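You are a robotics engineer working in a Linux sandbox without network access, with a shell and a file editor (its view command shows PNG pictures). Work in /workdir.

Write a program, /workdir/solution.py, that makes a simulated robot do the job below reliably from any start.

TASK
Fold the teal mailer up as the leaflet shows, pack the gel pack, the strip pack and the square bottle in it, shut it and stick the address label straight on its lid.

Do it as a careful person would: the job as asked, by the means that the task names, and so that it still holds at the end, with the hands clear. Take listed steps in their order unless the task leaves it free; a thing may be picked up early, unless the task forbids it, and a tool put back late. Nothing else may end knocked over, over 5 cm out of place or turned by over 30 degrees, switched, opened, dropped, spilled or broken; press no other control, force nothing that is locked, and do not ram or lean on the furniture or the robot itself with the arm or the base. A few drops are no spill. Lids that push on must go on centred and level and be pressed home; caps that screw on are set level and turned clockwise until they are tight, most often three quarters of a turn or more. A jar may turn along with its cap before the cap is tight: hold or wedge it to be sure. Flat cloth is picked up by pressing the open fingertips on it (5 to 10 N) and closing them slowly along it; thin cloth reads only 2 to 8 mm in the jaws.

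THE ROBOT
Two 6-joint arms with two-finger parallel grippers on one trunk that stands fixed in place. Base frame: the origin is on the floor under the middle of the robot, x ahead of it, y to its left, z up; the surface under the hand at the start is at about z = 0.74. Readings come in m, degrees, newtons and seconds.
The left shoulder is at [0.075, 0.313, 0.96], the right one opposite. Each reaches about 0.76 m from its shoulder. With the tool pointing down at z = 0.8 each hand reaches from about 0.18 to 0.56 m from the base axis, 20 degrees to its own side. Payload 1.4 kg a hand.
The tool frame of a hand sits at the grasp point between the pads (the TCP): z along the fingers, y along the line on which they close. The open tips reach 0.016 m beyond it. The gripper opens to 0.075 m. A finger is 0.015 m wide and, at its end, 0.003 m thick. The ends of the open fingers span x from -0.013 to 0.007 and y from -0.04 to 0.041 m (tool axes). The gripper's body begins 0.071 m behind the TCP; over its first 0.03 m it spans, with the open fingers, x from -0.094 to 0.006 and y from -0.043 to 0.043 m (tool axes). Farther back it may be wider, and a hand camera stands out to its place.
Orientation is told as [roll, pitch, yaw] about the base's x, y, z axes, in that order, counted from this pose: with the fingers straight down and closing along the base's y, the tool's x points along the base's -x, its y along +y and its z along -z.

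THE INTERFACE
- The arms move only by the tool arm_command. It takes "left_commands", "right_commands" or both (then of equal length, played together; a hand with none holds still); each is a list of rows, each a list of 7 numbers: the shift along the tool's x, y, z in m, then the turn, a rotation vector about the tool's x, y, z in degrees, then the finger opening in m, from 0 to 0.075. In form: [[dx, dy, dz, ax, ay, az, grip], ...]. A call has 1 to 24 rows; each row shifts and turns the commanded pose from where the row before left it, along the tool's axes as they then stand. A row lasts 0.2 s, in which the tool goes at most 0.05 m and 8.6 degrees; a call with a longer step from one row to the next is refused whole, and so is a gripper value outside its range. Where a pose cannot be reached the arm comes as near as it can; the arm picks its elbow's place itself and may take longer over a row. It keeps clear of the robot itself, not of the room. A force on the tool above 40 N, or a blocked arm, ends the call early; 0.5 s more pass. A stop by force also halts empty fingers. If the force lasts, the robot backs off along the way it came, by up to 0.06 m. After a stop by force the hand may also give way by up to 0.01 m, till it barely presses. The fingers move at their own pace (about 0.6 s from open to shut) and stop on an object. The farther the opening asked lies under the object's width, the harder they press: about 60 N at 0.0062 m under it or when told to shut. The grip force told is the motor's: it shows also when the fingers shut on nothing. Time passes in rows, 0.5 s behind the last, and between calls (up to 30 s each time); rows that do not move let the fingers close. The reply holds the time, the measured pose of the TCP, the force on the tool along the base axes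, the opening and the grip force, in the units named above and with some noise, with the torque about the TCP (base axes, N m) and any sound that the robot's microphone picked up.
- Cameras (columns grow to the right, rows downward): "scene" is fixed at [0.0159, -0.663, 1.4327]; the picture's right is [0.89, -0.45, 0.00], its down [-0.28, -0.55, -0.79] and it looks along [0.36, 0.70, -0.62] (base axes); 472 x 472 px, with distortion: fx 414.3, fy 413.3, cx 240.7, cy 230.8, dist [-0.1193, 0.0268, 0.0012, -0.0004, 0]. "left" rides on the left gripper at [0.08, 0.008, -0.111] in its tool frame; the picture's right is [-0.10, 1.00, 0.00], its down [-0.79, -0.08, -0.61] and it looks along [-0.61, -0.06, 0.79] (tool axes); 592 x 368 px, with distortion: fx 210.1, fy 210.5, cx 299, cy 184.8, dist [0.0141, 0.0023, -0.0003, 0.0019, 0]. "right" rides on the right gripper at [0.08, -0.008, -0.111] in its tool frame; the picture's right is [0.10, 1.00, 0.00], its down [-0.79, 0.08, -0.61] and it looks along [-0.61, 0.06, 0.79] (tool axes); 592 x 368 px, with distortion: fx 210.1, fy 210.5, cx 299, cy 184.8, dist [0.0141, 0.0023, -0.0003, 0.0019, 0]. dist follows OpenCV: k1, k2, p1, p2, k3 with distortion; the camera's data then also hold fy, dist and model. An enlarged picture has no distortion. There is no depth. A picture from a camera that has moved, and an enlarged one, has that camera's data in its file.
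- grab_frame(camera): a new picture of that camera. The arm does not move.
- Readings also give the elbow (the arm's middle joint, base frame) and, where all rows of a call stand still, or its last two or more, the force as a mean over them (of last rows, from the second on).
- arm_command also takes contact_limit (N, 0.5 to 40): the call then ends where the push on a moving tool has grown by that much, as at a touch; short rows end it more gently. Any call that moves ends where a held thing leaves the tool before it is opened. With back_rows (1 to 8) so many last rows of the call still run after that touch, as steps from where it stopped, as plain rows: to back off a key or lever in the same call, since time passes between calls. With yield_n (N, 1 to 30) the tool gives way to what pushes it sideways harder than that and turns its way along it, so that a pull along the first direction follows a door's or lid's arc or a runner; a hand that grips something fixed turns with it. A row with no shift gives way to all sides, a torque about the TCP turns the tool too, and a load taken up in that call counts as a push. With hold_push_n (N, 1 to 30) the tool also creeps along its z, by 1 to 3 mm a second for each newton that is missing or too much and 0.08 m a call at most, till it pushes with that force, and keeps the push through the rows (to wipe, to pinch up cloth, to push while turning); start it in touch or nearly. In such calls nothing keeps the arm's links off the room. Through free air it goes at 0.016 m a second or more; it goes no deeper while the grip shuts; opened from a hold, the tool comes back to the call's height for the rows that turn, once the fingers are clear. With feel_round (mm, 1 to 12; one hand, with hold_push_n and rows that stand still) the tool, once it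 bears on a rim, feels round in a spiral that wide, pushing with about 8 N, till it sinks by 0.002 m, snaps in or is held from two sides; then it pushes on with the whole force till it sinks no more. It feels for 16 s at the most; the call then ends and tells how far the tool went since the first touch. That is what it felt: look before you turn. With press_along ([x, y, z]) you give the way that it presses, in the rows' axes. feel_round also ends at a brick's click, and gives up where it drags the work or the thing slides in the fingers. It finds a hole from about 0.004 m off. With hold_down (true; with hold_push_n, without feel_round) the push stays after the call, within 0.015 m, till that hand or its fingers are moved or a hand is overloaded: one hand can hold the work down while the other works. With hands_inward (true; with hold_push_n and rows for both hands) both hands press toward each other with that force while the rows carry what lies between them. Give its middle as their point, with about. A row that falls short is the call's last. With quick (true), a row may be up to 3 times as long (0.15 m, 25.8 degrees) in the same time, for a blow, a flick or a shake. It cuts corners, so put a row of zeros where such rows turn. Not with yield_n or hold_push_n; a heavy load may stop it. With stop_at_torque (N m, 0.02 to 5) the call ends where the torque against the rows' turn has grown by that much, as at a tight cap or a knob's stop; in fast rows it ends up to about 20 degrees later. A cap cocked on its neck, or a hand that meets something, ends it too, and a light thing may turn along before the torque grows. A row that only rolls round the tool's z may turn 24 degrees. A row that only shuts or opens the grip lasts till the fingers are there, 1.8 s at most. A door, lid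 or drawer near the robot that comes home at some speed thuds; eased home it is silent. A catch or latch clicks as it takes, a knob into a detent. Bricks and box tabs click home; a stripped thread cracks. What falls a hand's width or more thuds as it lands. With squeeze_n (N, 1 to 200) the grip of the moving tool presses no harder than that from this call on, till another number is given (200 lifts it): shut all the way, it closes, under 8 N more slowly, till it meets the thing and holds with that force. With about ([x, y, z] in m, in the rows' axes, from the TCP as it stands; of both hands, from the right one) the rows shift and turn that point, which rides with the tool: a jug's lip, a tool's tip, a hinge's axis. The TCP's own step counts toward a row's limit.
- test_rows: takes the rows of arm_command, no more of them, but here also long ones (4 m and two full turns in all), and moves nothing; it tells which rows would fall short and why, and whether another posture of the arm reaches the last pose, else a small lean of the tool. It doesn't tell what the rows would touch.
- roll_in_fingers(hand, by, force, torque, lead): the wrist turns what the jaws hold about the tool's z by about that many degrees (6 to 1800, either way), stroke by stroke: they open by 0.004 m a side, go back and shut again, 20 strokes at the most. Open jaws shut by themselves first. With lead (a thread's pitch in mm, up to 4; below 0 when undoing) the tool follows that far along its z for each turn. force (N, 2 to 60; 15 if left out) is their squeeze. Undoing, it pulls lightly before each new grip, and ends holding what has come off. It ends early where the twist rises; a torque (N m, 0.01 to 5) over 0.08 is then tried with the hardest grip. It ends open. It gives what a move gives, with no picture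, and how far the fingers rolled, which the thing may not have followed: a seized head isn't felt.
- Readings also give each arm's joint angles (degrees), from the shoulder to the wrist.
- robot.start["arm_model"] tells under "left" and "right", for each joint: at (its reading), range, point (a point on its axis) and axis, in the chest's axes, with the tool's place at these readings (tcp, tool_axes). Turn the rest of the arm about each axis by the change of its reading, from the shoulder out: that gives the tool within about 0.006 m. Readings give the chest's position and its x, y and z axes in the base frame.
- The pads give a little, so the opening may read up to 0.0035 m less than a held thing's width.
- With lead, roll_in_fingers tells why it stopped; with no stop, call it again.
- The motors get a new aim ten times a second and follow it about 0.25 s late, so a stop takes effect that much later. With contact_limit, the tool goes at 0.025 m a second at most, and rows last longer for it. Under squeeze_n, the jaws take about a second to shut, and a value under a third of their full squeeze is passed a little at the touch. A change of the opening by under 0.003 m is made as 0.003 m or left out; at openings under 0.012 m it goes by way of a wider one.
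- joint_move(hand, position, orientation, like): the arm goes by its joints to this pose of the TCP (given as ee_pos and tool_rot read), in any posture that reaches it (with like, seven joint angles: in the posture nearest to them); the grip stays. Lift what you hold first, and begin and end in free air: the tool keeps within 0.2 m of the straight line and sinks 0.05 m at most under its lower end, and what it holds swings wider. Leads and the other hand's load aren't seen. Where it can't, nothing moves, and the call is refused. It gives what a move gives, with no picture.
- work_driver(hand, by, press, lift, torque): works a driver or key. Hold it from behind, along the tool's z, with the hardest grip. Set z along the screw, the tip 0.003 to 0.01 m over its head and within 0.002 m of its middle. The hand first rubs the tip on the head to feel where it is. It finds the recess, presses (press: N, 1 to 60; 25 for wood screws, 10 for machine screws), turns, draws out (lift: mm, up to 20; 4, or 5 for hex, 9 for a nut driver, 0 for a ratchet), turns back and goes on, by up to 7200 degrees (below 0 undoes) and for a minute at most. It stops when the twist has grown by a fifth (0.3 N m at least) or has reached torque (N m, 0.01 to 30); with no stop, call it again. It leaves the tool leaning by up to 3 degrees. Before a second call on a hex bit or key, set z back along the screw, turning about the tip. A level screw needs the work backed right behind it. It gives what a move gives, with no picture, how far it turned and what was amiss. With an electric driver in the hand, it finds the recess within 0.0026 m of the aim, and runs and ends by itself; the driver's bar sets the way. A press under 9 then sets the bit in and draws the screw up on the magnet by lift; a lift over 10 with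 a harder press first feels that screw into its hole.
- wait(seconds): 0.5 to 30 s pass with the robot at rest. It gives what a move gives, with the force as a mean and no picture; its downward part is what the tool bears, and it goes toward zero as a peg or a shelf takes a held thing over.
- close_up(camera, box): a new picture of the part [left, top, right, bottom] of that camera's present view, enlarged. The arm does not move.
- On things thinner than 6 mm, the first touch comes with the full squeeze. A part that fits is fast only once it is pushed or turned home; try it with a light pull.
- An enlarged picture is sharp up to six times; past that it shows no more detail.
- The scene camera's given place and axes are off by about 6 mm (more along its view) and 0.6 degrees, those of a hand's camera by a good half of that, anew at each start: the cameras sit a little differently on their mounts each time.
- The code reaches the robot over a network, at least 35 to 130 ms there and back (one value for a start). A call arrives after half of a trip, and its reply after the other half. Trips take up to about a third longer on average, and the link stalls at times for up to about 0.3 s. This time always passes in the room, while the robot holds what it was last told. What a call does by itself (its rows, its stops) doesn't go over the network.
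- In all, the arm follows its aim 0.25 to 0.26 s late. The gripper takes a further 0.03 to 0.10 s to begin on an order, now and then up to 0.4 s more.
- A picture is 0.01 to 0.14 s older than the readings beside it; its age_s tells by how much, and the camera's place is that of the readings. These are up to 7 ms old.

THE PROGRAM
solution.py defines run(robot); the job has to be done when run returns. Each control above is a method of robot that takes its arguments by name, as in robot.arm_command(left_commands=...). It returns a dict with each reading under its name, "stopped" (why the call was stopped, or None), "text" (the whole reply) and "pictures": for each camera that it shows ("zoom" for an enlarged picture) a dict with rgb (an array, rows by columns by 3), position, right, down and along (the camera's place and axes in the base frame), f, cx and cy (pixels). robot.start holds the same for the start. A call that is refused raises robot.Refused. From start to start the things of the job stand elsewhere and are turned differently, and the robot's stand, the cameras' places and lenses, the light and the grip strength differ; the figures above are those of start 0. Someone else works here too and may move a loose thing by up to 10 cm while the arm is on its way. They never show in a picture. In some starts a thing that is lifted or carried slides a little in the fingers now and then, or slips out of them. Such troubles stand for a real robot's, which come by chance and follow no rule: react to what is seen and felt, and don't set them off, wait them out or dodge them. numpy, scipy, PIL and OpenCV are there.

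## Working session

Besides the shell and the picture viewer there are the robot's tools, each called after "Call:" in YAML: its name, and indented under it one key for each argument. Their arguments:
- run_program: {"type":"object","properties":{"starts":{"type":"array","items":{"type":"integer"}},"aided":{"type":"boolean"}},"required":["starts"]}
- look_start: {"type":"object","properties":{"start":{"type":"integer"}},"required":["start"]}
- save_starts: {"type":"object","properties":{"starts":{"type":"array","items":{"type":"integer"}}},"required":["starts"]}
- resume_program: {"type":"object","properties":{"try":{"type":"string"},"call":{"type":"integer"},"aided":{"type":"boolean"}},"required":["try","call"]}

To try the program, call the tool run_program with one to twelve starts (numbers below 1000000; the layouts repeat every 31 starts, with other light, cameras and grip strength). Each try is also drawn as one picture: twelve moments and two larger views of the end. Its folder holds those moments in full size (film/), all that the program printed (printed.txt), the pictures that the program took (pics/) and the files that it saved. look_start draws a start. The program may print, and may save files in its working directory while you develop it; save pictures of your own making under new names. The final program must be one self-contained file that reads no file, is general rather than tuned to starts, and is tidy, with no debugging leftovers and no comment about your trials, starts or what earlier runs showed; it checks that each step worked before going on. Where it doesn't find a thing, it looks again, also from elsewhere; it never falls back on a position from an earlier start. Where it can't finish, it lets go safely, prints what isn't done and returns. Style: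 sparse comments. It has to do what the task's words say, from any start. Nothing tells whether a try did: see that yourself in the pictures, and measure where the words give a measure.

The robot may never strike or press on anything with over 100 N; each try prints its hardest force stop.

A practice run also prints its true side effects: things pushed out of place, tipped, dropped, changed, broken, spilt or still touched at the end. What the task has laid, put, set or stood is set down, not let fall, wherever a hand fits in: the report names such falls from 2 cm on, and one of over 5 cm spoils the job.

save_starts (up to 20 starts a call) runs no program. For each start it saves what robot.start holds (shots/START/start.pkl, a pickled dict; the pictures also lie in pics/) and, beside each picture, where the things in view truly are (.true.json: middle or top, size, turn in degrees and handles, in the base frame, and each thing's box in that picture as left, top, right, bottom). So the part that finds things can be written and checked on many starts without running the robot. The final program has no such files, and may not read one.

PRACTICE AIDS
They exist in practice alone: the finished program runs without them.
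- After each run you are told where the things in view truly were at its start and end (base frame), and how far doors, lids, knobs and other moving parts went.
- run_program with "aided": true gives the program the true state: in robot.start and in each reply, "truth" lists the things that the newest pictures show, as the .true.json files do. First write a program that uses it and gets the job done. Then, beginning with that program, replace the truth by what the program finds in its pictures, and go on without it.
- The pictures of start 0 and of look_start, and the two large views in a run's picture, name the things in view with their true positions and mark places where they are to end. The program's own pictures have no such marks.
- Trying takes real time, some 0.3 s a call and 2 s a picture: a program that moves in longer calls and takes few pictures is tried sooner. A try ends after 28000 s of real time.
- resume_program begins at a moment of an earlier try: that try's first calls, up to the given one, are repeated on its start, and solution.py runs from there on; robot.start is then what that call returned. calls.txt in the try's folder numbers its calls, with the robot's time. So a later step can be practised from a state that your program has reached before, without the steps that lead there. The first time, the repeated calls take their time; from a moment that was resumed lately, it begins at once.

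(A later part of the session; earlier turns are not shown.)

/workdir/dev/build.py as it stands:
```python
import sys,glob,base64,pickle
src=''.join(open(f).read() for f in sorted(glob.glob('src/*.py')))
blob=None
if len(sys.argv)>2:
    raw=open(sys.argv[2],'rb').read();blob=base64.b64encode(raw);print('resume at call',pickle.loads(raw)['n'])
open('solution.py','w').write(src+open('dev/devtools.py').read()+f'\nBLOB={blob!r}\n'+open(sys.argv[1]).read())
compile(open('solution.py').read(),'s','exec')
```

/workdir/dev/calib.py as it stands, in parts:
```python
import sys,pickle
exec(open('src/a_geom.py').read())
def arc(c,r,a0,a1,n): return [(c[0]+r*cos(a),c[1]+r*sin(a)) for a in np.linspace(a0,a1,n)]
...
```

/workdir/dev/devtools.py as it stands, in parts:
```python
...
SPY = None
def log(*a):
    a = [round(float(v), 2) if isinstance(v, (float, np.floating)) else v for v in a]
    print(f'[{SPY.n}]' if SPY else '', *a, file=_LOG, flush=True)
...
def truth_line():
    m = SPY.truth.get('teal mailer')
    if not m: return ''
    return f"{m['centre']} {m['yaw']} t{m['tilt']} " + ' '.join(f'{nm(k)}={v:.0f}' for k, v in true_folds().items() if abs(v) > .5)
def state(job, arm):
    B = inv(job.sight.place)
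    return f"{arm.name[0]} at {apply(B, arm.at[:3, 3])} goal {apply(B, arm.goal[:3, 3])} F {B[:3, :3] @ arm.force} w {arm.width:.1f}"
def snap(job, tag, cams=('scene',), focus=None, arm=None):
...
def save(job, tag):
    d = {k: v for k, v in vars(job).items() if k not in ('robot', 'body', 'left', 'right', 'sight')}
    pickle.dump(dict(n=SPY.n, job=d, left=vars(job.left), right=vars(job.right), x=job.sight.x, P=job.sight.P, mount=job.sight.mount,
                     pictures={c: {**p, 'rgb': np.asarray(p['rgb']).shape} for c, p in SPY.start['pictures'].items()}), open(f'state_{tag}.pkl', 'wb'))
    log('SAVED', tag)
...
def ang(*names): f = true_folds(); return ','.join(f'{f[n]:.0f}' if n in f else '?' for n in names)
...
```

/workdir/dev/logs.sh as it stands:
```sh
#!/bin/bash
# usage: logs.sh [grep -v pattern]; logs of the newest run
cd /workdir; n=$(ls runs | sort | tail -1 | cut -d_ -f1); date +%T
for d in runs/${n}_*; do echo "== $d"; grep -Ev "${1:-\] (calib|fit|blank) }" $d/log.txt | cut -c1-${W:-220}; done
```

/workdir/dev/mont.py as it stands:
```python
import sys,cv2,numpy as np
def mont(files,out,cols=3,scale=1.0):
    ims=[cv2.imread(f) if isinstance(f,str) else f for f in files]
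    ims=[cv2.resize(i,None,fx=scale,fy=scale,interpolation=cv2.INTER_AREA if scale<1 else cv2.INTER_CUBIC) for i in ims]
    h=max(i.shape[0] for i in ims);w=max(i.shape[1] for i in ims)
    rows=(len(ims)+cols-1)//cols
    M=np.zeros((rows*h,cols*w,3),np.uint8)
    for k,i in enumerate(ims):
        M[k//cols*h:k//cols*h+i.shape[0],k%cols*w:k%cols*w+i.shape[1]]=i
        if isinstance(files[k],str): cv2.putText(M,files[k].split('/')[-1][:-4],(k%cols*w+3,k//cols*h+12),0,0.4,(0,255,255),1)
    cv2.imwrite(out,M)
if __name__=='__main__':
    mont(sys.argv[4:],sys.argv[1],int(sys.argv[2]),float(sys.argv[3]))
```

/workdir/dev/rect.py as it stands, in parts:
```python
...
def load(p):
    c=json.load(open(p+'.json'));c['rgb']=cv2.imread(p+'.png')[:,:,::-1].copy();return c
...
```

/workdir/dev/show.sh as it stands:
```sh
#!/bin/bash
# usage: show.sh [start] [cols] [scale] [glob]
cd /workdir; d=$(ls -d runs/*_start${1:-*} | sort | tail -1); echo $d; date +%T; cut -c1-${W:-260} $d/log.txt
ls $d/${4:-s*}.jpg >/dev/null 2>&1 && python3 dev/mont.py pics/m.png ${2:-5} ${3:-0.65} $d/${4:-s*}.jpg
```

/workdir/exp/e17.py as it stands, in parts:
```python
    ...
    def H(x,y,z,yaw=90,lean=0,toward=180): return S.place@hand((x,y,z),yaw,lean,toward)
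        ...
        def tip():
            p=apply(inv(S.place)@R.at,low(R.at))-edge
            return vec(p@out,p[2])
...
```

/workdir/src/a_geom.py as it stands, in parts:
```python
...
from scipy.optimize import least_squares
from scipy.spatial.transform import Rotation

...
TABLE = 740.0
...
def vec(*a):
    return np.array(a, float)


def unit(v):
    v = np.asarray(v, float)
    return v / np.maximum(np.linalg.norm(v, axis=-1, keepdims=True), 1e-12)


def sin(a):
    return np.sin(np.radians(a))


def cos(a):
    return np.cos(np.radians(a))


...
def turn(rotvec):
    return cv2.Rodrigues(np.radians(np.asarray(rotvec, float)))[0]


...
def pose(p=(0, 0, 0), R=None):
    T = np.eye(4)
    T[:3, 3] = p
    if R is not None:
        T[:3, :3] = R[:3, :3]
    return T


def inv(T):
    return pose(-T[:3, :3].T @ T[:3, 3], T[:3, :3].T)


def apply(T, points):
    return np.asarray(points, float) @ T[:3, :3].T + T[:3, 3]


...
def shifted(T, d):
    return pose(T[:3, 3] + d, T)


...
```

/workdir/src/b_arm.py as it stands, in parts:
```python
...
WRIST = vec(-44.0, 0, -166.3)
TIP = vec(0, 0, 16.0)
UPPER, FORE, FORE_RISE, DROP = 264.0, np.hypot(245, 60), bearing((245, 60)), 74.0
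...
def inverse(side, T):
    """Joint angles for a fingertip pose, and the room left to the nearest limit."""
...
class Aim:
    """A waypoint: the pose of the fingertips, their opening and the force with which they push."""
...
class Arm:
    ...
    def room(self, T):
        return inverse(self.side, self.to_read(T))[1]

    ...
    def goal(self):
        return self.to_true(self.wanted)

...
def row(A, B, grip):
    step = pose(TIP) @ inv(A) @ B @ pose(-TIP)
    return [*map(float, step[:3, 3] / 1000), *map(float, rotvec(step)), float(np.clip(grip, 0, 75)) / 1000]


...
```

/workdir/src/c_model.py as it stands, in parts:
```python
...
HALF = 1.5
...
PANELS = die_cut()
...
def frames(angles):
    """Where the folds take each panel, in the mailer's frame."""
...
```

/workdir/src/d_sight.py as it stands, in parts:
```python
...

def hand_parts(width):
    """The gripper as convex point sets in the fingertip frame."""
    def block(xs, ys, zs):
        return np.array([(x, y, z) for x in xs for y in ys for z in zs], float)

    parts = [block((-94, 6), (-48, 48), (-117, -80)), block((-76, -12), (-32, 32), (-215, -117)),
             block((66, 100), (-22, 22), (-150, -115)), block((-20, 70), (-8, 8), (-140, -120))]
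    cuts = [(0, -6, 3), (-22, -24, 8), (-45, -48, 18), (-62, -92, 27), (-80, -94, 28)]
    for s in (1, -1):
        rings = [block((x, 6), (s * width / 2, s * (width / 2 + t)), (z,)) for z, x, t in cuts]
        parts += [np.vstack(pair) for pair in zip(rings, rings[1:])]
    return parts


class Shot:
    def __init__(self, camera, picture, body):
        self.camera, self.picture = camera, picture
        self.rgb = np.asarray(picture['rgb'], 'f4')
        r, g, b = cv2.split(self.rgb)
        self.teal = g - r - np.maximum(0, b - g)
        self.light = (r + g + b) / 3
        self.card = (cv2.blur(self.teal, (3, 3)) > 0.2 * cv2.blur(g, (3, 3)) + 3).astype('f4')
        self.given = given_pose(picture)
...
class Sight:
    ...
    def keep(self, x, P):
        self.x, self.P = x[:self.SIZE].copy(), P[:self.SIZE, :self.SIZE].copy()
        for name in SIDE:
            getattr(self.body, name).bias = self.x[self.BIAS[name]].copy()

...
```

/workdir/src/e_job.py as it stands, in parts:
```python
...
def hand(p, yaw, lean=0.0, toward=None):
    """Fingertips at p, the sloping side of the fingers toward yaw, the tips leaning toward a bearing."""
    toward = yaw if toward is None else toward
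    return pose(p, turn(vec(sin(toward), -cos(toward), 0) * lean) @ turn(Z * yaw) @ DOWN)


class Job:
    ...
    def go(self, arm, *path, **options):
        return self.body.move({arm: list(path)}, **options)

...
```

```bash
cd /workdir; W=300 dev/logs.sh
```

```text
19:36:27
== runs/025_start14
[9] wedge ('outer', 1) 58 2 0 [ 4.2 -0.4] [-0.5 -0.1]0,-0,0 [-0.9 -0.2]0,-0,0 [-2.  -0.2]0,-0,0 [-2.8 -0. ]0,-0,0 rest 0,-0,0 [0.434, -0.06, 0.741] -91.0 t0 
[17] wedge ('outer', 1) 58 6 0 [ 5.1 -0.5] [ 4.  -1.8]0,-0,0 [ 2.6 -1.4]0,-0,0 [-1.3 -1.4]0,0,0 [-2.8 -0.8]0,0,0 rest 0,0,0 [0.434, -0.059, 0.741] -91.0 t0 
[25] wedge ('outer', 1) 45 3 0 [ 0.8 -0.6] [ 0.8 -1. ]-0,0,0 [-0.5 -0.5]-0,0,0 [-1.5 -0.1]-0,0,0 [-2.6 -0.1]0,0,0 rest 0,0,0 [0.434, -0.059, 0.741] -91.0 t0 
[33] wedge ('outer', 1) 64 3 0 [4.4 0.2] [ 3.  -0.5]0,0,0 [-2.5  0.1]0,0,0 [-2.8 -0. ]0,0,0 [-4.   0.3]0,0,0 rest 0,-0,0 [0.433, -0.058, 0.741] -91.0 t0 
[41] wedge ('outer', 1) 60 4 20 [7.9 7.4] [7.8 5.8]0,-0,0 [1.5 6.1]0,-0,0 [-5.3  7.2]0,-0,0 [-10.5   9.3]0,-0,0 rest 0,-0,0 [0.433, -0.058, 0.741] -91.0 t0 
[49] wedge ('outer', 1) 60 4 -20 [6.6 1.7] [6.  0.7]0,-0,0 [-1.  1.]0,-0,0 [-1.5  1.1]0,-0,0 [-2.4  1.5]0,-0,0 rest 0,-0,0 [0.433, -0.058, 0.741] -91.0 t0 
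[57] wedge ('outer', 1) 30 3 0 [ 0.9 -0.6] [ 0.8 -0.8]0,-0,0 [-0.6 -0.6]0,-0,0 [-1.6 -0.1]0,-0,0 [-2.9 -0.1]0,-0,0 rest 0,-0,0 [0.433, -0.058, 0.741] -91.0 t0 
[57] real 88.87 cpu 2.41
```

```bash
cd /workdir; python3 - <<'E'
s=open('src/d_sight.py').read()
a=s.index('def hand_parts'); b=s.index('class Shot')
s=s[:a]+s[b:]
open('src/d_sight.py','w').write(s)
s=open('src/a_geom.py').read()
s=s.replace("from scipy.spatial.transform","from scipy.spatial import ConvexHull\nfrom scipy.spatial.transform")
open('src/a_geom.py','w').write(s)
E
cat > src/c_room.py <<'E'
def panel_points(outline, step=6.0):
    rim = [a + t * (b - a) for a, b in zip(outline, np.roll(outline, -1, 0))
           for t in np.arange(0, 1, step / np.linalg.norm(b - a))]
    low, high = outline.min(0), outline.max(0)
    inside = [(x, y, HALF) for x in np.arange(low[0] + 4, high[0], 9) for y in np.arange(low[1] + 4, high[1], 9)
              if cv2.pointPolygonTest(outline[:, :2].astype('f4'), (x, y), False) > 0]
    return np.array(rim + inside)


POINTS = {name: panel_points(panel[3]) for name, panel in PANELS.items()}


def card_points(place, folds, without=()):
    return np.vstack([apply(place @ T, POINTS[name]) for name, T in frames(folds).items() if name not in without])


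# ---------------------------------------------------------------- room for the hands

def block(xs, ys, zs):
    return np.array([(x, y, z) for x in xs for y in ys for z in zs], float)


def solid(T, size, step=10.0):
    """Points that fill a cuboid."""
    return apply(T, block(*(np.linspace(-s / 2, s / 2, int(s / step) + 2) for s in size)))


def hand_parts(width):
    """The gripper as convex point sets in the fingertip frame: body, motor, camera, bracket and fingers."""
    parts = [block((-94, 6), (-48, 48), (-117, -80)), block((-76, -12), (-32, 32), (-215, -117)),
             block((66, 100), (-22, 22), (-150, -115)), block((-20, 70), (-8, 8), (-140, -120))]
    cuts = [(0, -6, 3), (-22, -24, 8), (-45, -48, 18), (-62, -92, 27), (-80, -94, 28)]
    for s in (1, -1):
        rings = [block((x, 6), (s * width / 2, s * (width / 2 + t)), (z,)) for z, x, t in cuts]
        parts += [np.vstack(pair) for pair in zip(rings, rings[1:])]
    return parts


HULLS = [np.unique(ConvexHull(part).equations.round(6), axis=0) for part in hand_parts(0)[:8]]


def hand_distance(T, width, points):
    """How far the nearest of the points lies outside the gripper."""
    p = apply(inv(T), points)
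    p = p[(abs(p - (0, 0, -105)) < (140, 110, 150)).all(1)]
    if not len(p):
        return 40.0
    finger = np.c_[p[:, 0], abs(p[:, 1]) - width / 2, p[:, 2]]
    return min(((finger if k > 3 else p) @ H[:, :3].T + H[:, 3]).max(1).min() for k, H in enumerate(HULLS))


def hand_points(T, width):
    corners = hand_parts(width)
    return apply(T, np.vstack([(p[:, None] + p[None]).reshape(-1, 3) / 2 for p in corners[:4]] + corners[4:]))


def link_points(side, T):
    """Points along the middle of the wrist and the forearm."""
    q = inverse(side, T)[0]
    out, wrist = vec(cos(q[0]), sin(q[0]), 0), apply(T, WRIST - TIP)
    pitch = q[1] + q[2] + q[3] - 180
    knuckle = wrist + DROP * (out * sin(pitch) + Z * cos(pitch))
    elbow = vec(60, 300 * side, 960) + out * (20 + UPPER * sin(q[1])) + Z * UPPER * cos(q[1])
    return np.vstack([np.linspace(wrist, knuckle, 3), np.linspace(knuckle, elbow, 8)])


def arms_apart(side, T, width, other, other_width):
    mine, theirs = link_points(side, T), link_points(-side, other)
    return min(hand_distance(T, width, hand_points(other, other_width)),
               hand_distance(other, other_width, hand_points(T, width)),
               hand_distance(T, width, theirs) * 1.6 - 40, hand_distance(other, other_width, mine) * 1.6 - 40,
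               np.linalg.norm(mine[:, None] - theirs, axis=2).min() - 90)


def fixed_room(T, width):
    """How far the gripper, but for its tips, stays from the table and from the robot's trunk."""
    local = np.vstack(hand_parts(width))
    p = apply(T, local)
    high = local[:, 2] < -30
    trunk = np.maximum(p[:, 0] - 180, np.minimum(p[:, 2] - 900, p[:, 0] - 130))
    return min((p[high, 2] - TABLE).min(), trunk.min() + 10)


E
cat >> dev/devtools.py <<'E'
def check(job, arm, T, width, folds=None, without=(), other=None):
    o = job.left if arm is job.right else job.right
    OT, ow = other or (o.goal, o.grip)
    return np.round([arm.room(T), fixed_room(T, width), hand_distance(T, width, card_points(job.sight.place, folds or {}, without)), arms_apart(arm.side, T, width, OT, ow)])
E
cat > dev/lib.py <<'E'
import glob,pickle,sys
exec(''.join(open(f).read() for f in sorted(glob.glob('/workdir/src/*.py'))))
np.set_printoptions(precision=1,suppress=True,linewidth=200)
def offline(path):
    d=pickle.load(open(path,'rb'));st=pickle.load(open('/workdir/shots/0/start.pkl','rb'))
    job=Job(type('R',(),dict(start=st)))
    vars(job).update(d['job']); vars(job.left).update(d['left']); vars(job.right).update(d['right'])
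    job.sight.mount=d['mount'];job.sight.keep(d['x'],d['P']);return job
_s=open('/workdir/dev/devtools.py').read();exec(_s[_s.index('def check('):].split('\n#')[0])
E
cat > dev/t.py <<'E'
exec(open('dev/lib.py').read())
import time
job=offline('runs/023_start14/state_ear.pkl');R=job.right;B=job.sight.place
def grip(name,folds,s_,r,pre,flip=1):
    parent,at,out,_=PANELS[name];t=1 if 'back' in name[0] else -1
    z=turn(Z*pre)@-out; y=Z*flip
    return B@frames(folds)[name]@pose(at+out*s_+Y*t*(54+r),np.c_[np.cross(y,z),y,z])
t0=time.time()
for name,wall in((('front ear',1),'front'),(('back ear',1),'back')):
  for eps in(38,50):
    for pre in(-45,-30,-15,0,15):
        o=[]
        for th in(0,20,40,60):
            f={name:eps,wall:th};T=grip(name,f,14,30,pre)
            if (B[:3,:3].T@T[:3,0])[1]>0: T=grip(name,f,14,30,pre,-1)
            o.append(str(check(job,R,T,3,f,(name,wall))))
        print(wall,eps,pre,*o)
print(time.time()-t0)
E
python3 dev/t.py
```

```text
front 38 -45 [-18. -10.  24.  24.] [17.  7. 24. 24.] [35. 45. 24. 24.] [52. 36. 24. 24.]
front 38 -30 [17.  4. 21. 24.] [32. 30. 21. 24.] [43. 26. 17. 24.] [44.  9.  4. 24.]
front 38 -15 [33. 19. 17. 24.] [37. 19. 13. 24.] [37.  1.  2. 24.] [ 21. -17.  -9.  24.]
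front 38 0 [34. 22. 13. 24.] [35. -2.  2. 24.] [ 18. -24. -13.  24.] [ -8. -44. -18.  24.]
front 38 15 [36.  5.  4. 24.] [ 15. -23. -12.  24.] [-13. -48. -18.  24.] [-55. -67. -30.  24.]
front 50 -45 [ -1. -10.  24.  24.] [20. 10. 24. 24.] [41. 53. 24. 24.] [54. 47. 24. 24.]
front 50 -30 [17.  4. 23. 24.] [35. 36. 23. 24.] [52. 42. 23. 24.] [34. 20.  8. 24.]
front 50 -15 [33. 30. 20. 24.] [48. 38. 20. 24.] [40. 17.  8. 24.] [11. -7. -3. 24.]
front 50 0 [46. 34. 16. 24.] [44. 18. 10. 24.] [15. -8. -5. 24.] [-16. -33. -17.  24.]
front 50 15 [47. 22. 13. 24.] [18. -7. -3. 24.] [-13. -35. -18.  24.] [-68. -59. -18.  24.]
back 38 -45 [27. -1.  1. 24.] [ -9. -42.  -9.  24.] [-40. -83. -13.  24.] [ -54. -129.  -11.   24.]
back 38 -30 [43. 13.  9. 24.] [ 23. -17.  -5.  24.] [-14. -55.  -7.  24.] [-44. -92.  -7.  24.]
back 38 -15 [36. 19. 13. 24.] [36. 10.  7. 24.] [ 24. -27. -13.  24.] [-13. -60.  -6.  24.]
back 38 0 [34. 22. 23. 24.] [34. 29. 23. 24.] [34.  4.  4. 24.] [ 30. -28. -15.  24.]
back 38 15 [-33.   5.  15.  24.] [36. 33. 15. 24.] [37. 36. 15. 24.] [37.  7.  8. 24.]
back 50 -45 [38.  6.  4. 24.] [ -1. -36. -12.  24.] [-36. -75.  -6.  24.] [ -52. -118.  -14.   24.]
back 50 -30 [55. 27. 16. 24.] [31. -5.  1. 24.] [ -8. -45.  -5.  24.] [-42. -84.  -7.  24.]
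back 50 -15 [49. 32. 19. 24.] [50. 27. 19. 24.] [ 28. -13.   1.  24.] [-13. -51.  -4.  24.]
back 50 0 [42. 34. 23. 24.] [47. 40. 23. 24.] [48. 21. 15. 24.] [ 25. -17.  -3.  24.]
back 50 15 [-25.  22.  19.  24.] [44. 44. 19. 24.] [50. 50. 20. 24.] [48. 20. 12. 24.]
0.23244094848632812
```

```bash
cd /workdir; cat > exp/e18.py <<'E'
def experiment(job):
    S=job.sight;L,R=job.left,job.right;B=S.place
    def F(x,y,z): return B[:3,:3]@vec(x,y,z)
    def H(x,y,z,yaw=90,lean=0,toward=180): return B@hand((x,y,z),yaw,lean,toward)
    def grip(name,folds,s_,r,pre,flip=1):
        parent,at,out,_=PANELS[name];t=1 if 'back' in name[0] else -1
        z=turn(Z*pre)@-out; y=Z*flip
        return B@frames(folds)[name]@pose(at+out*s_+Y*t*(54+r),np.c_[np.cross(y,z),y,z])
    T=H(-20,25,3,10,35,10)
    job.go(L,L.at,shifted(L.at,(0,0,20)),Aim(shifted(T,(0,0,20)),0),T,Aim(T,0,(0,0,-16)));log(state(job,L))
    name,wall=('front ear',1),'front';eps,pre=42,-25
    flip=1 if (B[:3,:3].T@grip(name,{name:eps},16,34,pre)[:3,0])[1]<0 else -1
    G=grip(name,{name:eps},16,34,pre,flip)
    up=G[:3,1]*np.sign(G[2,1])
    def low(d,W):
        T=shifted(G,up*W/2);tip=G[:3,3]-up*3
        h=unit(G[:3,2]*(1,1,0))
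        return Aim(shifted(T,-h*d+Z*(TABLE+2-tip[2])),W)
    a=low(48,50);job.go(R,Aim(shifted(a.T,(0,0,40)),50),a,low(25,45),low(8,30),speed=60);log(ang(name,wall),state(job,R))
    job.go(R,Aim(G,12),Aim(G,0),rest=3,squeeze_n=30);log(ang(name,wall),state(job,R))
    snap(job,'a',('right',))
    f=np.zeros(3)
    for th in (10,20,30,40,50):
        job.go(R,Aim(grip(name,{name:eps,wall:th},16,34,pre,flip),0,f),speed=50);f=np.clip(R.force,-8,8);log(th,ang(name,wall),state(job,R))
    snap(job,'b',('right',))
    job.go(R,grip(name,{name:eps,wall:25},16,34,pre,flip));job.go(R,Aim(R.goal,30),rest=1)
    job.go(R,R.goal@pose((0,0,-50)),shifted(R.goal@pose((0,0,-50)),(0,0,40)));log(ang(name,wall),truth_line())
    save(job,'crank')
    def face(a,r,lean): return H(35,-54-r*cos(a)-4*sin(a),1.5+r*sin(a)-1.5*cos(a),170,lean,110)
    job.go(R,Aim(H(60,-130,70,170,35,110),0),H(35,-125,3,170,35,110))
    f=np.zeros(3)
    for a in (10,25,40,55,70,85,100,115,130,145,160,175,185):
        job.go(R,Aim(face(a,46,35),0,turn(F(-15,0,0))@f),speed=60);f=np.clip(R.force,-14,14);log(a,ang(name,wall,('front ear',-1)),state(job,R))
    snap(job,'c',('right',))
    job.go(R,*[face(a,46,35) for a in(160,130,100,70)]);log(ang(name,wall),truth_line())
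    save(job,'front')
E
python3 dev/build.py exp/e18.py runs/023_start14/state_ear.pkl
```

```text
resume at call 93
```

Call:
resume_program:
  try: "runs/023_start14"
  call: 93
  aided: true

```text
start 14: the program ran to its end; ended at 144 s after 3 calls; force stops 0; side effects: wj mailer is still touched; picture: runs/026_start14/film.png
truly, at the start (base frame, m): teal mailer middle [0.434, -0.061, 0.741], turned -91.0 degrees; gel pack middle [0.461, 0.218, 0.748], turned -11.0 degrees; teal mailer inside top [0.438, -0.061, 0.743], turned -91.0 degrees; strip pack middle [0.7, 0.185, 0.748], turned -162.0 degrees; square bottle middle [0.574, 0.184, 0.755], turned 133.0 degrees; address label middle [0.658, -0.382, 0.815], turned -76.0 degrees; teal mailer right front ear middle [0.35, -0.178, 0.741], turned to -0.0 degrees (shut 90.0, open 0.0); teal mailer front wall middle [0.351, -0.059, 0.741], turned to -0.0 degrees (shut 90.0, open 0.0); teal mailer left front ear middle [0.354, 0.06, 0.741], turned to -0.0 degrees (shut 90.0, open 0.0); teal mailer right outer wall middle [0.431, -0.188, 0.741], turned to -0.0 degrees (shut 90.0, open 0.0); teal mailer right wall top middle [0.431, -0.22, 0.741], turned to 0.0 degrees (shut 90.0, open 0.0); teal mailer left inner wall middle [0.437, 0.131, 0.741], turned to 0.0 degrees (shut 90.0, open 0.0); teal mailer left wall top middle [0.437, 0.099, 0.741], turned to 0.0 degrees (shut 90.0, open 0.0); teal mailer right inner wall middle [0.43, -0.252, 0.741], turned to 0.0 degrees (shut 90.0, open 0.0); teal mailer left outer wall middle [0.436, 0.067, 0.741], turned to -0.0 degrees (shut 90.0, open 0.0); teal mailer right back ear middle [0.513, -0.181, 0.741], turned to 0.0 degrees (shut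 90.0, open 0.0)
truly, at the end (base frame, m): teal mailer middle [0.434, -0.059, 0.741], turned -91.0 degrees; gel pack middle [0.461, 0.218, 0.748], turned -11.0 degrees; teal mailer inside top [0.438, -0.059, 0.743], turned -91.0 degrees; strip pack middle [0.7, 0.185, 0.748], turned -162.0 degrees; square bottle middle [0.574, 0.184, 0.755], turned 133.0 degrees; address label middle [0.658, -0.382, 0.815], turned -76.0 degrees; teal mailer back wall middle [0.517, -0.06, 0.741], turned to -0.0 degrees (shut 90.0, open 0.0); teal mailer right front ear middle [0.351, -0.175, 0.749], turned to 19.7 degrees (shut 90.0, open 0.0); teal mailer left outer wall middle [0.435, 0.068, 0.742], turned to 0.0 degrees (shut 90.0, open 0.0); teal mailer left back ear middle [0.517, 0.059, 0.742], turned to 0.0 degrees (shut 90.0, open 0.0); teal mailer front wall middle [0.351, -0.058, 0.741], turned to -0.0 degrees (shut 90.0, open 0.0); teal mailer left wall top middle [0.436, 0.101, 0.742], turned to -0.0 degrees (shut 90.0, open 0.0); teal mailer right back ear middle [0.514, -0.151, 0.765], turned to 99.0 degrees (shut 90.0, open 0.0); teal mailer right outer wall middle [0.432, -0.187, 0.742], turned to 0.0 degrees (shut 90.0, open 0.0); teal mailer right wall top middle [0.432, -0.219, 0.742], turned to -0.0 degrees (shut 90.0, open 0.0); teal mailer left front ear middle [0.353, 0.06, 0.742], turned to 0.0 degrees (shut 90.0, open 0.0)
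truly, parts that move: teal mailer right front ear turns from 90 (shut) to 0 (open) degrees: -0 at the start, -0 to 46.9 on the way, 19.7 at the end; teal mailer front wall turns from 90 (shut) to 0 (open) degrees: -0 at the start, -0 to -0 on the way, -0 at the end; teal mailer left front ear turns from 90 (shut) to 0 (open) degrees: -0 at the start, -0 to -0 on the way, 0 at the end; teal mailer right outer wall turns from 90 (shut) to 0 (open) degrees: -0 at the start, -0 to -0 on the way, 0 at the end; teal mailer right wall top turns from 90 (shut) to 0 (open) degrees: 0 at the start, 0 to 0 on the way, -0 at the end; teal mailer left inner wall turns from 90 (shut) to 0 (open) degrees: 0 at the start, 0 to 0 on the way, -0 at the end; teal mailer left wall top turns from 90 (shut) to 0 (open) degrees: 0 at the start, 0 to 0 on the way, -0 at the end; teal mailer right inner wall turns from 90 (shut) to 0 (open) degrees: 0 at the start, 0 to 0 on the way, -0 at the end
EXC
```

```bash
cd /workdir; dev/show.sh 14 3 0.8
```

```text
runs/026_start14
19:43:07
[2] l at [-24.2  21.8   0.1] goal [-20.  25.   3.] F [  0.9   0.2 -16.5] w 0.0
[3]    ! arm_command None ["right hand out of reach, approached as far as the arm can: row 10 (row 10: the arm would meet the robot's body; short by 0.01 m and 0.0 degrees)"]
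[3] Traceback (most recent call last):
  File "solution.py", line 809, in run
    experiment(restore(BLOB) if BLOB else Job(SPY))
    ~~~~~~~~~~^^^^^^^^^^^^^^^^^^^^^^^^^^^^^^^^^^^^^
  File "solution.py", line 841, in experiment
    a=low(48,50);job.go(R,Aim(shifted(a.T,(0,0,40)),50),a,low(25,45),low(8,30),speed=60);log(ang(name,wall),state(job,R))
                 ~~~~~~^^^^^^^^^^^^^^^^^^^^^^^^^^^^^^^^^^^^^^^^^^^^^^^^^^^^^^^^^^^^^^^^^
  File "solution.py", line 711, in go
    return self.body.move({arm: list(path)}, **options)
           ~~~~~~~~~~~~~~^^^^^^^^^^^^^^^^^^^^^^^^^^^^^^
  File "solution.py", line 244, in move
    raise Failure('a hand cannot reach far enough')
<run_path>.Failure: a hand cannot reach far enough

[3] real 7.22 cpu 0.71
```

```bash
cd /workdir; cat > exp/e13.py <<'E'
def experiment(job):
    R=job.right;out=[];rng=np.random.default_rng(1)
    while len(out)<500:
        y,z=rng.uniform(-330,50),rng.choice([742,760,790,830,880])
        A=hand((470,y,z),rng.uniform(-80,130),rng.uniform(0,60),rng.uniform(-50,130));B=shifted(A,(-250,0,0))
        if min(R.room(shifted(A,(-d,0,0))) for d in (0,100,200))<2 or apply(A,np.vstack(hand_parts(0)))[:,2].min()<730: continue
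        r=SPY.r.test_rows(right_commands=[row(R.read,A,0),row(A,B,0)])
        out.append((A,r['text']))
    pickle.dump(out,open('probe.pkl','wb'))
E
python3 dev/build.py exp/e13.py
```

```text
(no output)
```

Call:
run_program:
  starts: [0]

```text
start 0: the program ran to its end; ended at 20 s after 500 calls; force stops 0; side effects: none; picture: runs/027_start0/film.png
truly, at the start (base frame, m): teal mailer middle [0.364, 0.006, 0.741], turned -101.0 degrees; gel pack middle [0.546, 0.207, 0.748], turned 161.0 degrees; teal mailer inside top [0.367, 0.005, 0.743], turned -101.0 degrees; strip pack middle [0.404, 0.346, 0.748], turned -76.0 degrees; square bottle middle [0.312, 0.286, 0.755], turned 113.0 degrees; address label middle [0.407, -0.37, 0.815], turned -76.0 degrees; teal mailer right outer wall middle [0.339, -0.119, 0.741], turned to -0.0 degrees (shut 90.0, open 0.0); teal mailer right front ear middle [0.261, -0.095, 0.741], turned to -0.0 degrees (shut 90.0, open 0.0); teal mailer right wall top middle [0.333, -0.151, 0.741], turned to 0.0 degrees (shut 90.0, open 0.0); teal mailer front wall middle [0.282, 0.022, 0.741], turned to 0.0 degrees (shut 90.0, open 0.0); teal mailer right inner wall middle [0.327, -0.182, 0.741], turned to 0.0 degrees (shut 90.0, open 0.0); teal mailer right back ear middle [0.421, -0.126, 0.741], turned to 0.0 degrees (shut 90.0, open 0.0); teal mailer back wall middle [0.445, -0.01, 0.741], turned to -0.0 degrees (shut 90.0, open 0.0); teal mailer right lid wing middle [0.505, -0.132, 0.741], turned to 0.0 degrees (shut 90.0, open 0.0); teal mailer lid middle [0.525, -0.025, 0.741], turned to -0.0 degrees (shut 90.0, open 0.0); teal mailer left front ear middle [0.306, 0.138, 0.741], turned to -0.0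 degrees (shut 90.0, open 0.0)
truly, at the end (base frame, m): teal mailer middle [0.364, 0.006, 0.741], turned -101.0 degrees; gel pack middle [0.546, 0.207, 0.748], turned 161.0 degrees; teal mailer inside top [0.367, 0.005, 0.743], turned -101.0 degrees; strip pack middle [0.404, 0.346, 0.748], turned -76.0 degrees; square bottle middle [0.312, 0.286, 0.755], turned 113.0 degrees; address label middle [0.407, -0.37, 0.815], turned -76.0 degrees; teal mailer right outer wall middle [0.339, -0.119, 0.741], turned to -0.0 degrees (shut 90.0, open 0.0); teal mailer right front ear middle [0.261, -0.095, 0.741], turned to -0.0 degrees (shut 90.0, open 0.0); teal mailer right wall top middle [0.333, -0.151, 0.741], turned to 0.0 degrees (shut 90.0, open 0.0); teal mailer front wall middle [0.282, 0.022, 0.741], turned to 0.0 degrees (shut 90.0, open 0.0); teal mailer right inner wall middle [0.327, -0.182, 0.741], turned to 0.0 degrees (shut 90.0, open 0.0); teal mailer right back ear middle [0.421, -0.126, 0.741], turned to 0.0 degrees (shut 90.0, open 0.0); teal mailer back wall middle [0.445, -0.01, 0.741], turned to -0.0 degrees (shut 90.0, open 0.0); teal mailer right lid wing middle [0.505, -0.132, 0.741], turned to 0.0 degrees (shut 90.0, open 0.0); teal mailer lid middle [0.525, -0.025, 0.741], turned to -0.0 degrees (shut 90.0, open 0.0); teal mailer left front ear middle [0.306, 0.138, 0.741], turned to -0.0 degrees (shut 90.0, open 0.0)
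truly, parts that move: teal mailer right outer wall turns from 90 (shut) to 0 (open) degrees: -0 at the start, -0 to -0 on the way, -0 at the end; teal mailer right front ear turns from 90 (shut) to 0 (open) degrees: -0 at the start, -0 to -0 on the way, -0 at the end; teal mailer right wall top turns from 90 (shut) to 0 (open) degrees: 0 at the start, 0 to 0 on the way, 0 at the end; teal mailer front wall turns from 90 (shut) to 0 (open) degrees: 0 at the start, 0 to 0 on the way, 0 at the end; teal mailer right inner wall turns from 90 (shut) to 0 (open) degrees: 0 at the start, 0 to 0 on the way, 0 at the end; teal mailer right back ear turns from 90 (shut) to 0 (open) degrees: 0 at the start, 0 to 0 on the way, 0 at the end; teal mailer back wall turns from 90 (shut) to 0 (open) degrees: -0 at the start, -0 to -0 on the way, -0 at the end; teal mailer right lid wing turns from 90 (shut) to 0 (open) degrees: 0 at the start, 0 to 0 on the way, 0 at the end
```

```bash
cd /workdir; cat > dev/t.py <<'E'
exec(open('dev/lib.py').read())
import re
D=[]
for A,t in pickle.load(open('runs/027_start0/probe.pkl','rb')):
    if 'row 1' in t or 'body' not in t: continue
    d=float(re.search(r'short by ([\d.]+) m',t).group(1))*1000
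    D.append(shifted(A,(-250+d,0,0)))
D=np.array(D);print(len(D))
def model(p,D):
    S=p[2:].reshape(-1,4);c=np.einsum('nij,kj->nki',D[:,:3,:3],S[:,:3])+D[:,None,:3,3]
    dx,dz=c[...,0]-150,c[...,2]-p[1]
    d=np.hypot(np.maximum(dx,0),np.maximum(dz,0))+np.minimum(np.maximum(dx,dz),0)-S[:,3]
    return d
p0=np.r_[150,850,80,-8,-127,30, -44,0,-180,50, -44,0,-100,50, -44,0,-140,50]
r=least_squares(lambda p:np.r_[model(p,D).min(1),(p-p0)*.02],p0,loss='soft_l1',f_scale=2)
print(r.x);e=model(r.x,D);print(np.percentile(e.min(1),[1,5,25,50,75,95,99]),np.bincount(e.argmin(1)))
for T,v in zip(D,e):
    if abs(v.min())>9: print(T[:3,3],v,apply(T,(80,0,-127)),apply(T,WRIST-TIP))
E
python3 dev/t.py | head -40
```

```text
269
[ 150.   850.3   86.8   -8.5 -136.1   30.1  -44.1   -5.9 -195.2   48.4  -36.7   -2.4  -58.7   90.8  -44.9   -2.6 -139.1   47.1]
[-31.3 -11.5  -2.7   0.    2.5  20.3  51.6] [132  13 122   2]
[ 227.  -214.8  830. ] [ 72.1 154.5  22.8 113.5] [ 134.1 -242.3  944.6] [ 245.5 -213.2 1016.6]
[300.   42.7 760. ] [112.4  25.2  12.3  17.3] [287.2 -85.2 837.5] [189.7 -14.7 900.3]
[ 267.  -110.9  760. ] [145.8  78.7   9.9  57.4] [ 314.8 -248.   798.1] [ 248.4 -218.1  912.7]
[ 223.  -124.8  830. ] [ 37.9 122.6 -12.2  80.3] [ 184.8 -252.5  899.1] [ 177.8 -169.6 1006.4]
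[ 258.  -298.9  830. ] [ 56.  128.2  30.6  98.8] [ 149.8 -281.4  932.6] [ 228.9 -366.9 1002.3]
[ 255.  -255.2  880. ] [ 70.8 178.1  57.3 143.3] [ 137.7 -319.7  947.9] [ 213.7 -297.2 1058.1]
[ 296.  -184.1  760. ] [125.   43.2  12.4  23.9] [ 288.4 -251.6  893.9] [ 196.4 -154.2  916.1]
[ 250.  -247.6  880. ] [ 91.9 184.8  53.  144.6] [ 139.4 -302.4  965.4] [ 210.7 -240.9 1063.2]
[235.  -60.4 790. ] [ 60.7 105.3 -10.7  62.7] [ 218.8 -169.5  891.8] [211.6 -63.3 976.1]
[ 290.  -298.1  880. ] [ 46.2 143.9  62.7 121.7] [ 148.7 -280.7  927.7] [ 195.9 -352.5 1032.8]
[242.  -54.3 742. ] [32.6 52.9 -9.4 23.9] [ 207.  -165.3  836.8] [198.7 -61.8 924.3]
[273.   42.8 830. ] [ 46.7  48.3 -13.8  14.6] [173.7 -35.  911.3] [124.5  89.3 934.6]
[ 300.  -165.6  742. ] [-22.1  22.6  38.9  35.9] [172.1 -94.5 775.4] [ 202.7 -138.7  900.1]
[ 283.  -287.9  880. ] [ 30.7 144.3  57.8 118.5] [ 135.7 -294.6  907.8] [ 177.1 -258.7 1032. ]
[ 291.  -203.8  790. ] [153.3  94.5  13.7  59.3] [ 309.5 -287.6  913.1] [ 216.6 -201.6  962.1]
[ 276.  -234.2  880. ] [ 46.4 145.4  49.4 114.9] [ 140.6 -284.3  921. ] [ 168.8 -211.7 1032.2]
[ 286.  -324.2  880. ] [ 34.8 153.6  64.9 128.9] [ 147.1 -277.8  913.1] [ 195.5 -285.8 1039.7]
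[ 303.  -103.7  830. ] [137.   79.9  10.7  47.1] [ 273.6 -195.1  945.3] [ 171.7 -107.4  963.8]
[251.   35.2 830. ] [ 76.5  81.3 -13.5  52.3] [ 247.7 -111.2  862.5] [172.7 -66.7 966.6]
[296.    2.4 790. ] [123.5  42.    9.2  18.9] [266.8 -39.5 931.1] [180.2  64.7 923.6]
[ 228.  -295.4  742. ] [ -2.4  -1.3 -13.5  11.5] [ 154.  -302.4  872.4] [ 198.2 -430.7  868.4]
[ 261.  -115.5  830. ] [44.8 83.1 -9.9 44. ] [ 167.6 -199.8  911.8] [139.7 -79.6 968.4]
[285.  -79.9 742. ] [-31.8  10.9  26.3  25.6] [162.4   5.  759.3] [195.4  -8.3 890.4]
[ 303.  -103.1  742. ] [-35.7   8.8  42.1  32.1] [157.  -72.3 758.2] [196.3 -46.7 885.6]
[302.   32.8 742. ] [-31.9  19.5  46.   40.3] [157.8  -0.5 767. ] [204.9 -23.6 892.2]
[ 244.  -189.2  790. ] [ 83.  101.6 -10.9  59.6] [ 245.3 -303.8  886.9] [ 208.5 -205.8  973.4]
[ 285.  -133.5  742. ] [144.4  65.6  12.5  41.9] [ 314.1 -220.4  860.8] [ 225.5 -136.2  919.8]
[256.  -29.9 760. ] [41.3 16.5 -9.2 -1.1] [193.8 -69.5 890.7] [171.4  64.2 898.4]
[ 261.  -248.1  830. ] [ 79.   31.2 -10.9   4.6] [ 164.5 -259.9  944.4] [ 147.6 -127.7  918.4]
[ 264.  -202.8  880. ] [ 61.3 127.1  51.  111.2] [ 136.5 -250.1  943.6] [ 222.4 -332.6 1008.8]
[ 240.  -204.3  830. ] [ 23.3 120.2  10.2  83.5] [ 106.9 -220.3  897.5] [ 178.3 -178.3 1005.2]
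[ 286. -228.  760.] [132.9  53.8  10.9  32.3] [ 291.8 -271.5  903.5] [ 210.2 -164.1  919.2]
[226.   43.4 790. ] [134.1 113.7 -17.6  70.8] [301.5 -73.8 845.7] [247.9 -28.4 961.9]
[260. -53. 830.] [73.5 73.4 -9.4 35.9] [ 170.2 -104.9  938.5] [150.   27.8 958.6]
[ 251.  -283.1  830. ] [ 68.5 135.1  34.  106.3] [ 154.  -291.7  944.2] [ 252.4 -369.2  996.6]
[ 379.  -180.3  742. ] [89.6 23.1 91.6 69. ] [ 272.6 -244.8  825.9] [ 228.8 -116.5  834.4]
[230.    7.1 742. ] [ 61.3  69.7 -11.5  36.1] [229.4 -77.  866.3] [222.9  45.  925.5]
```

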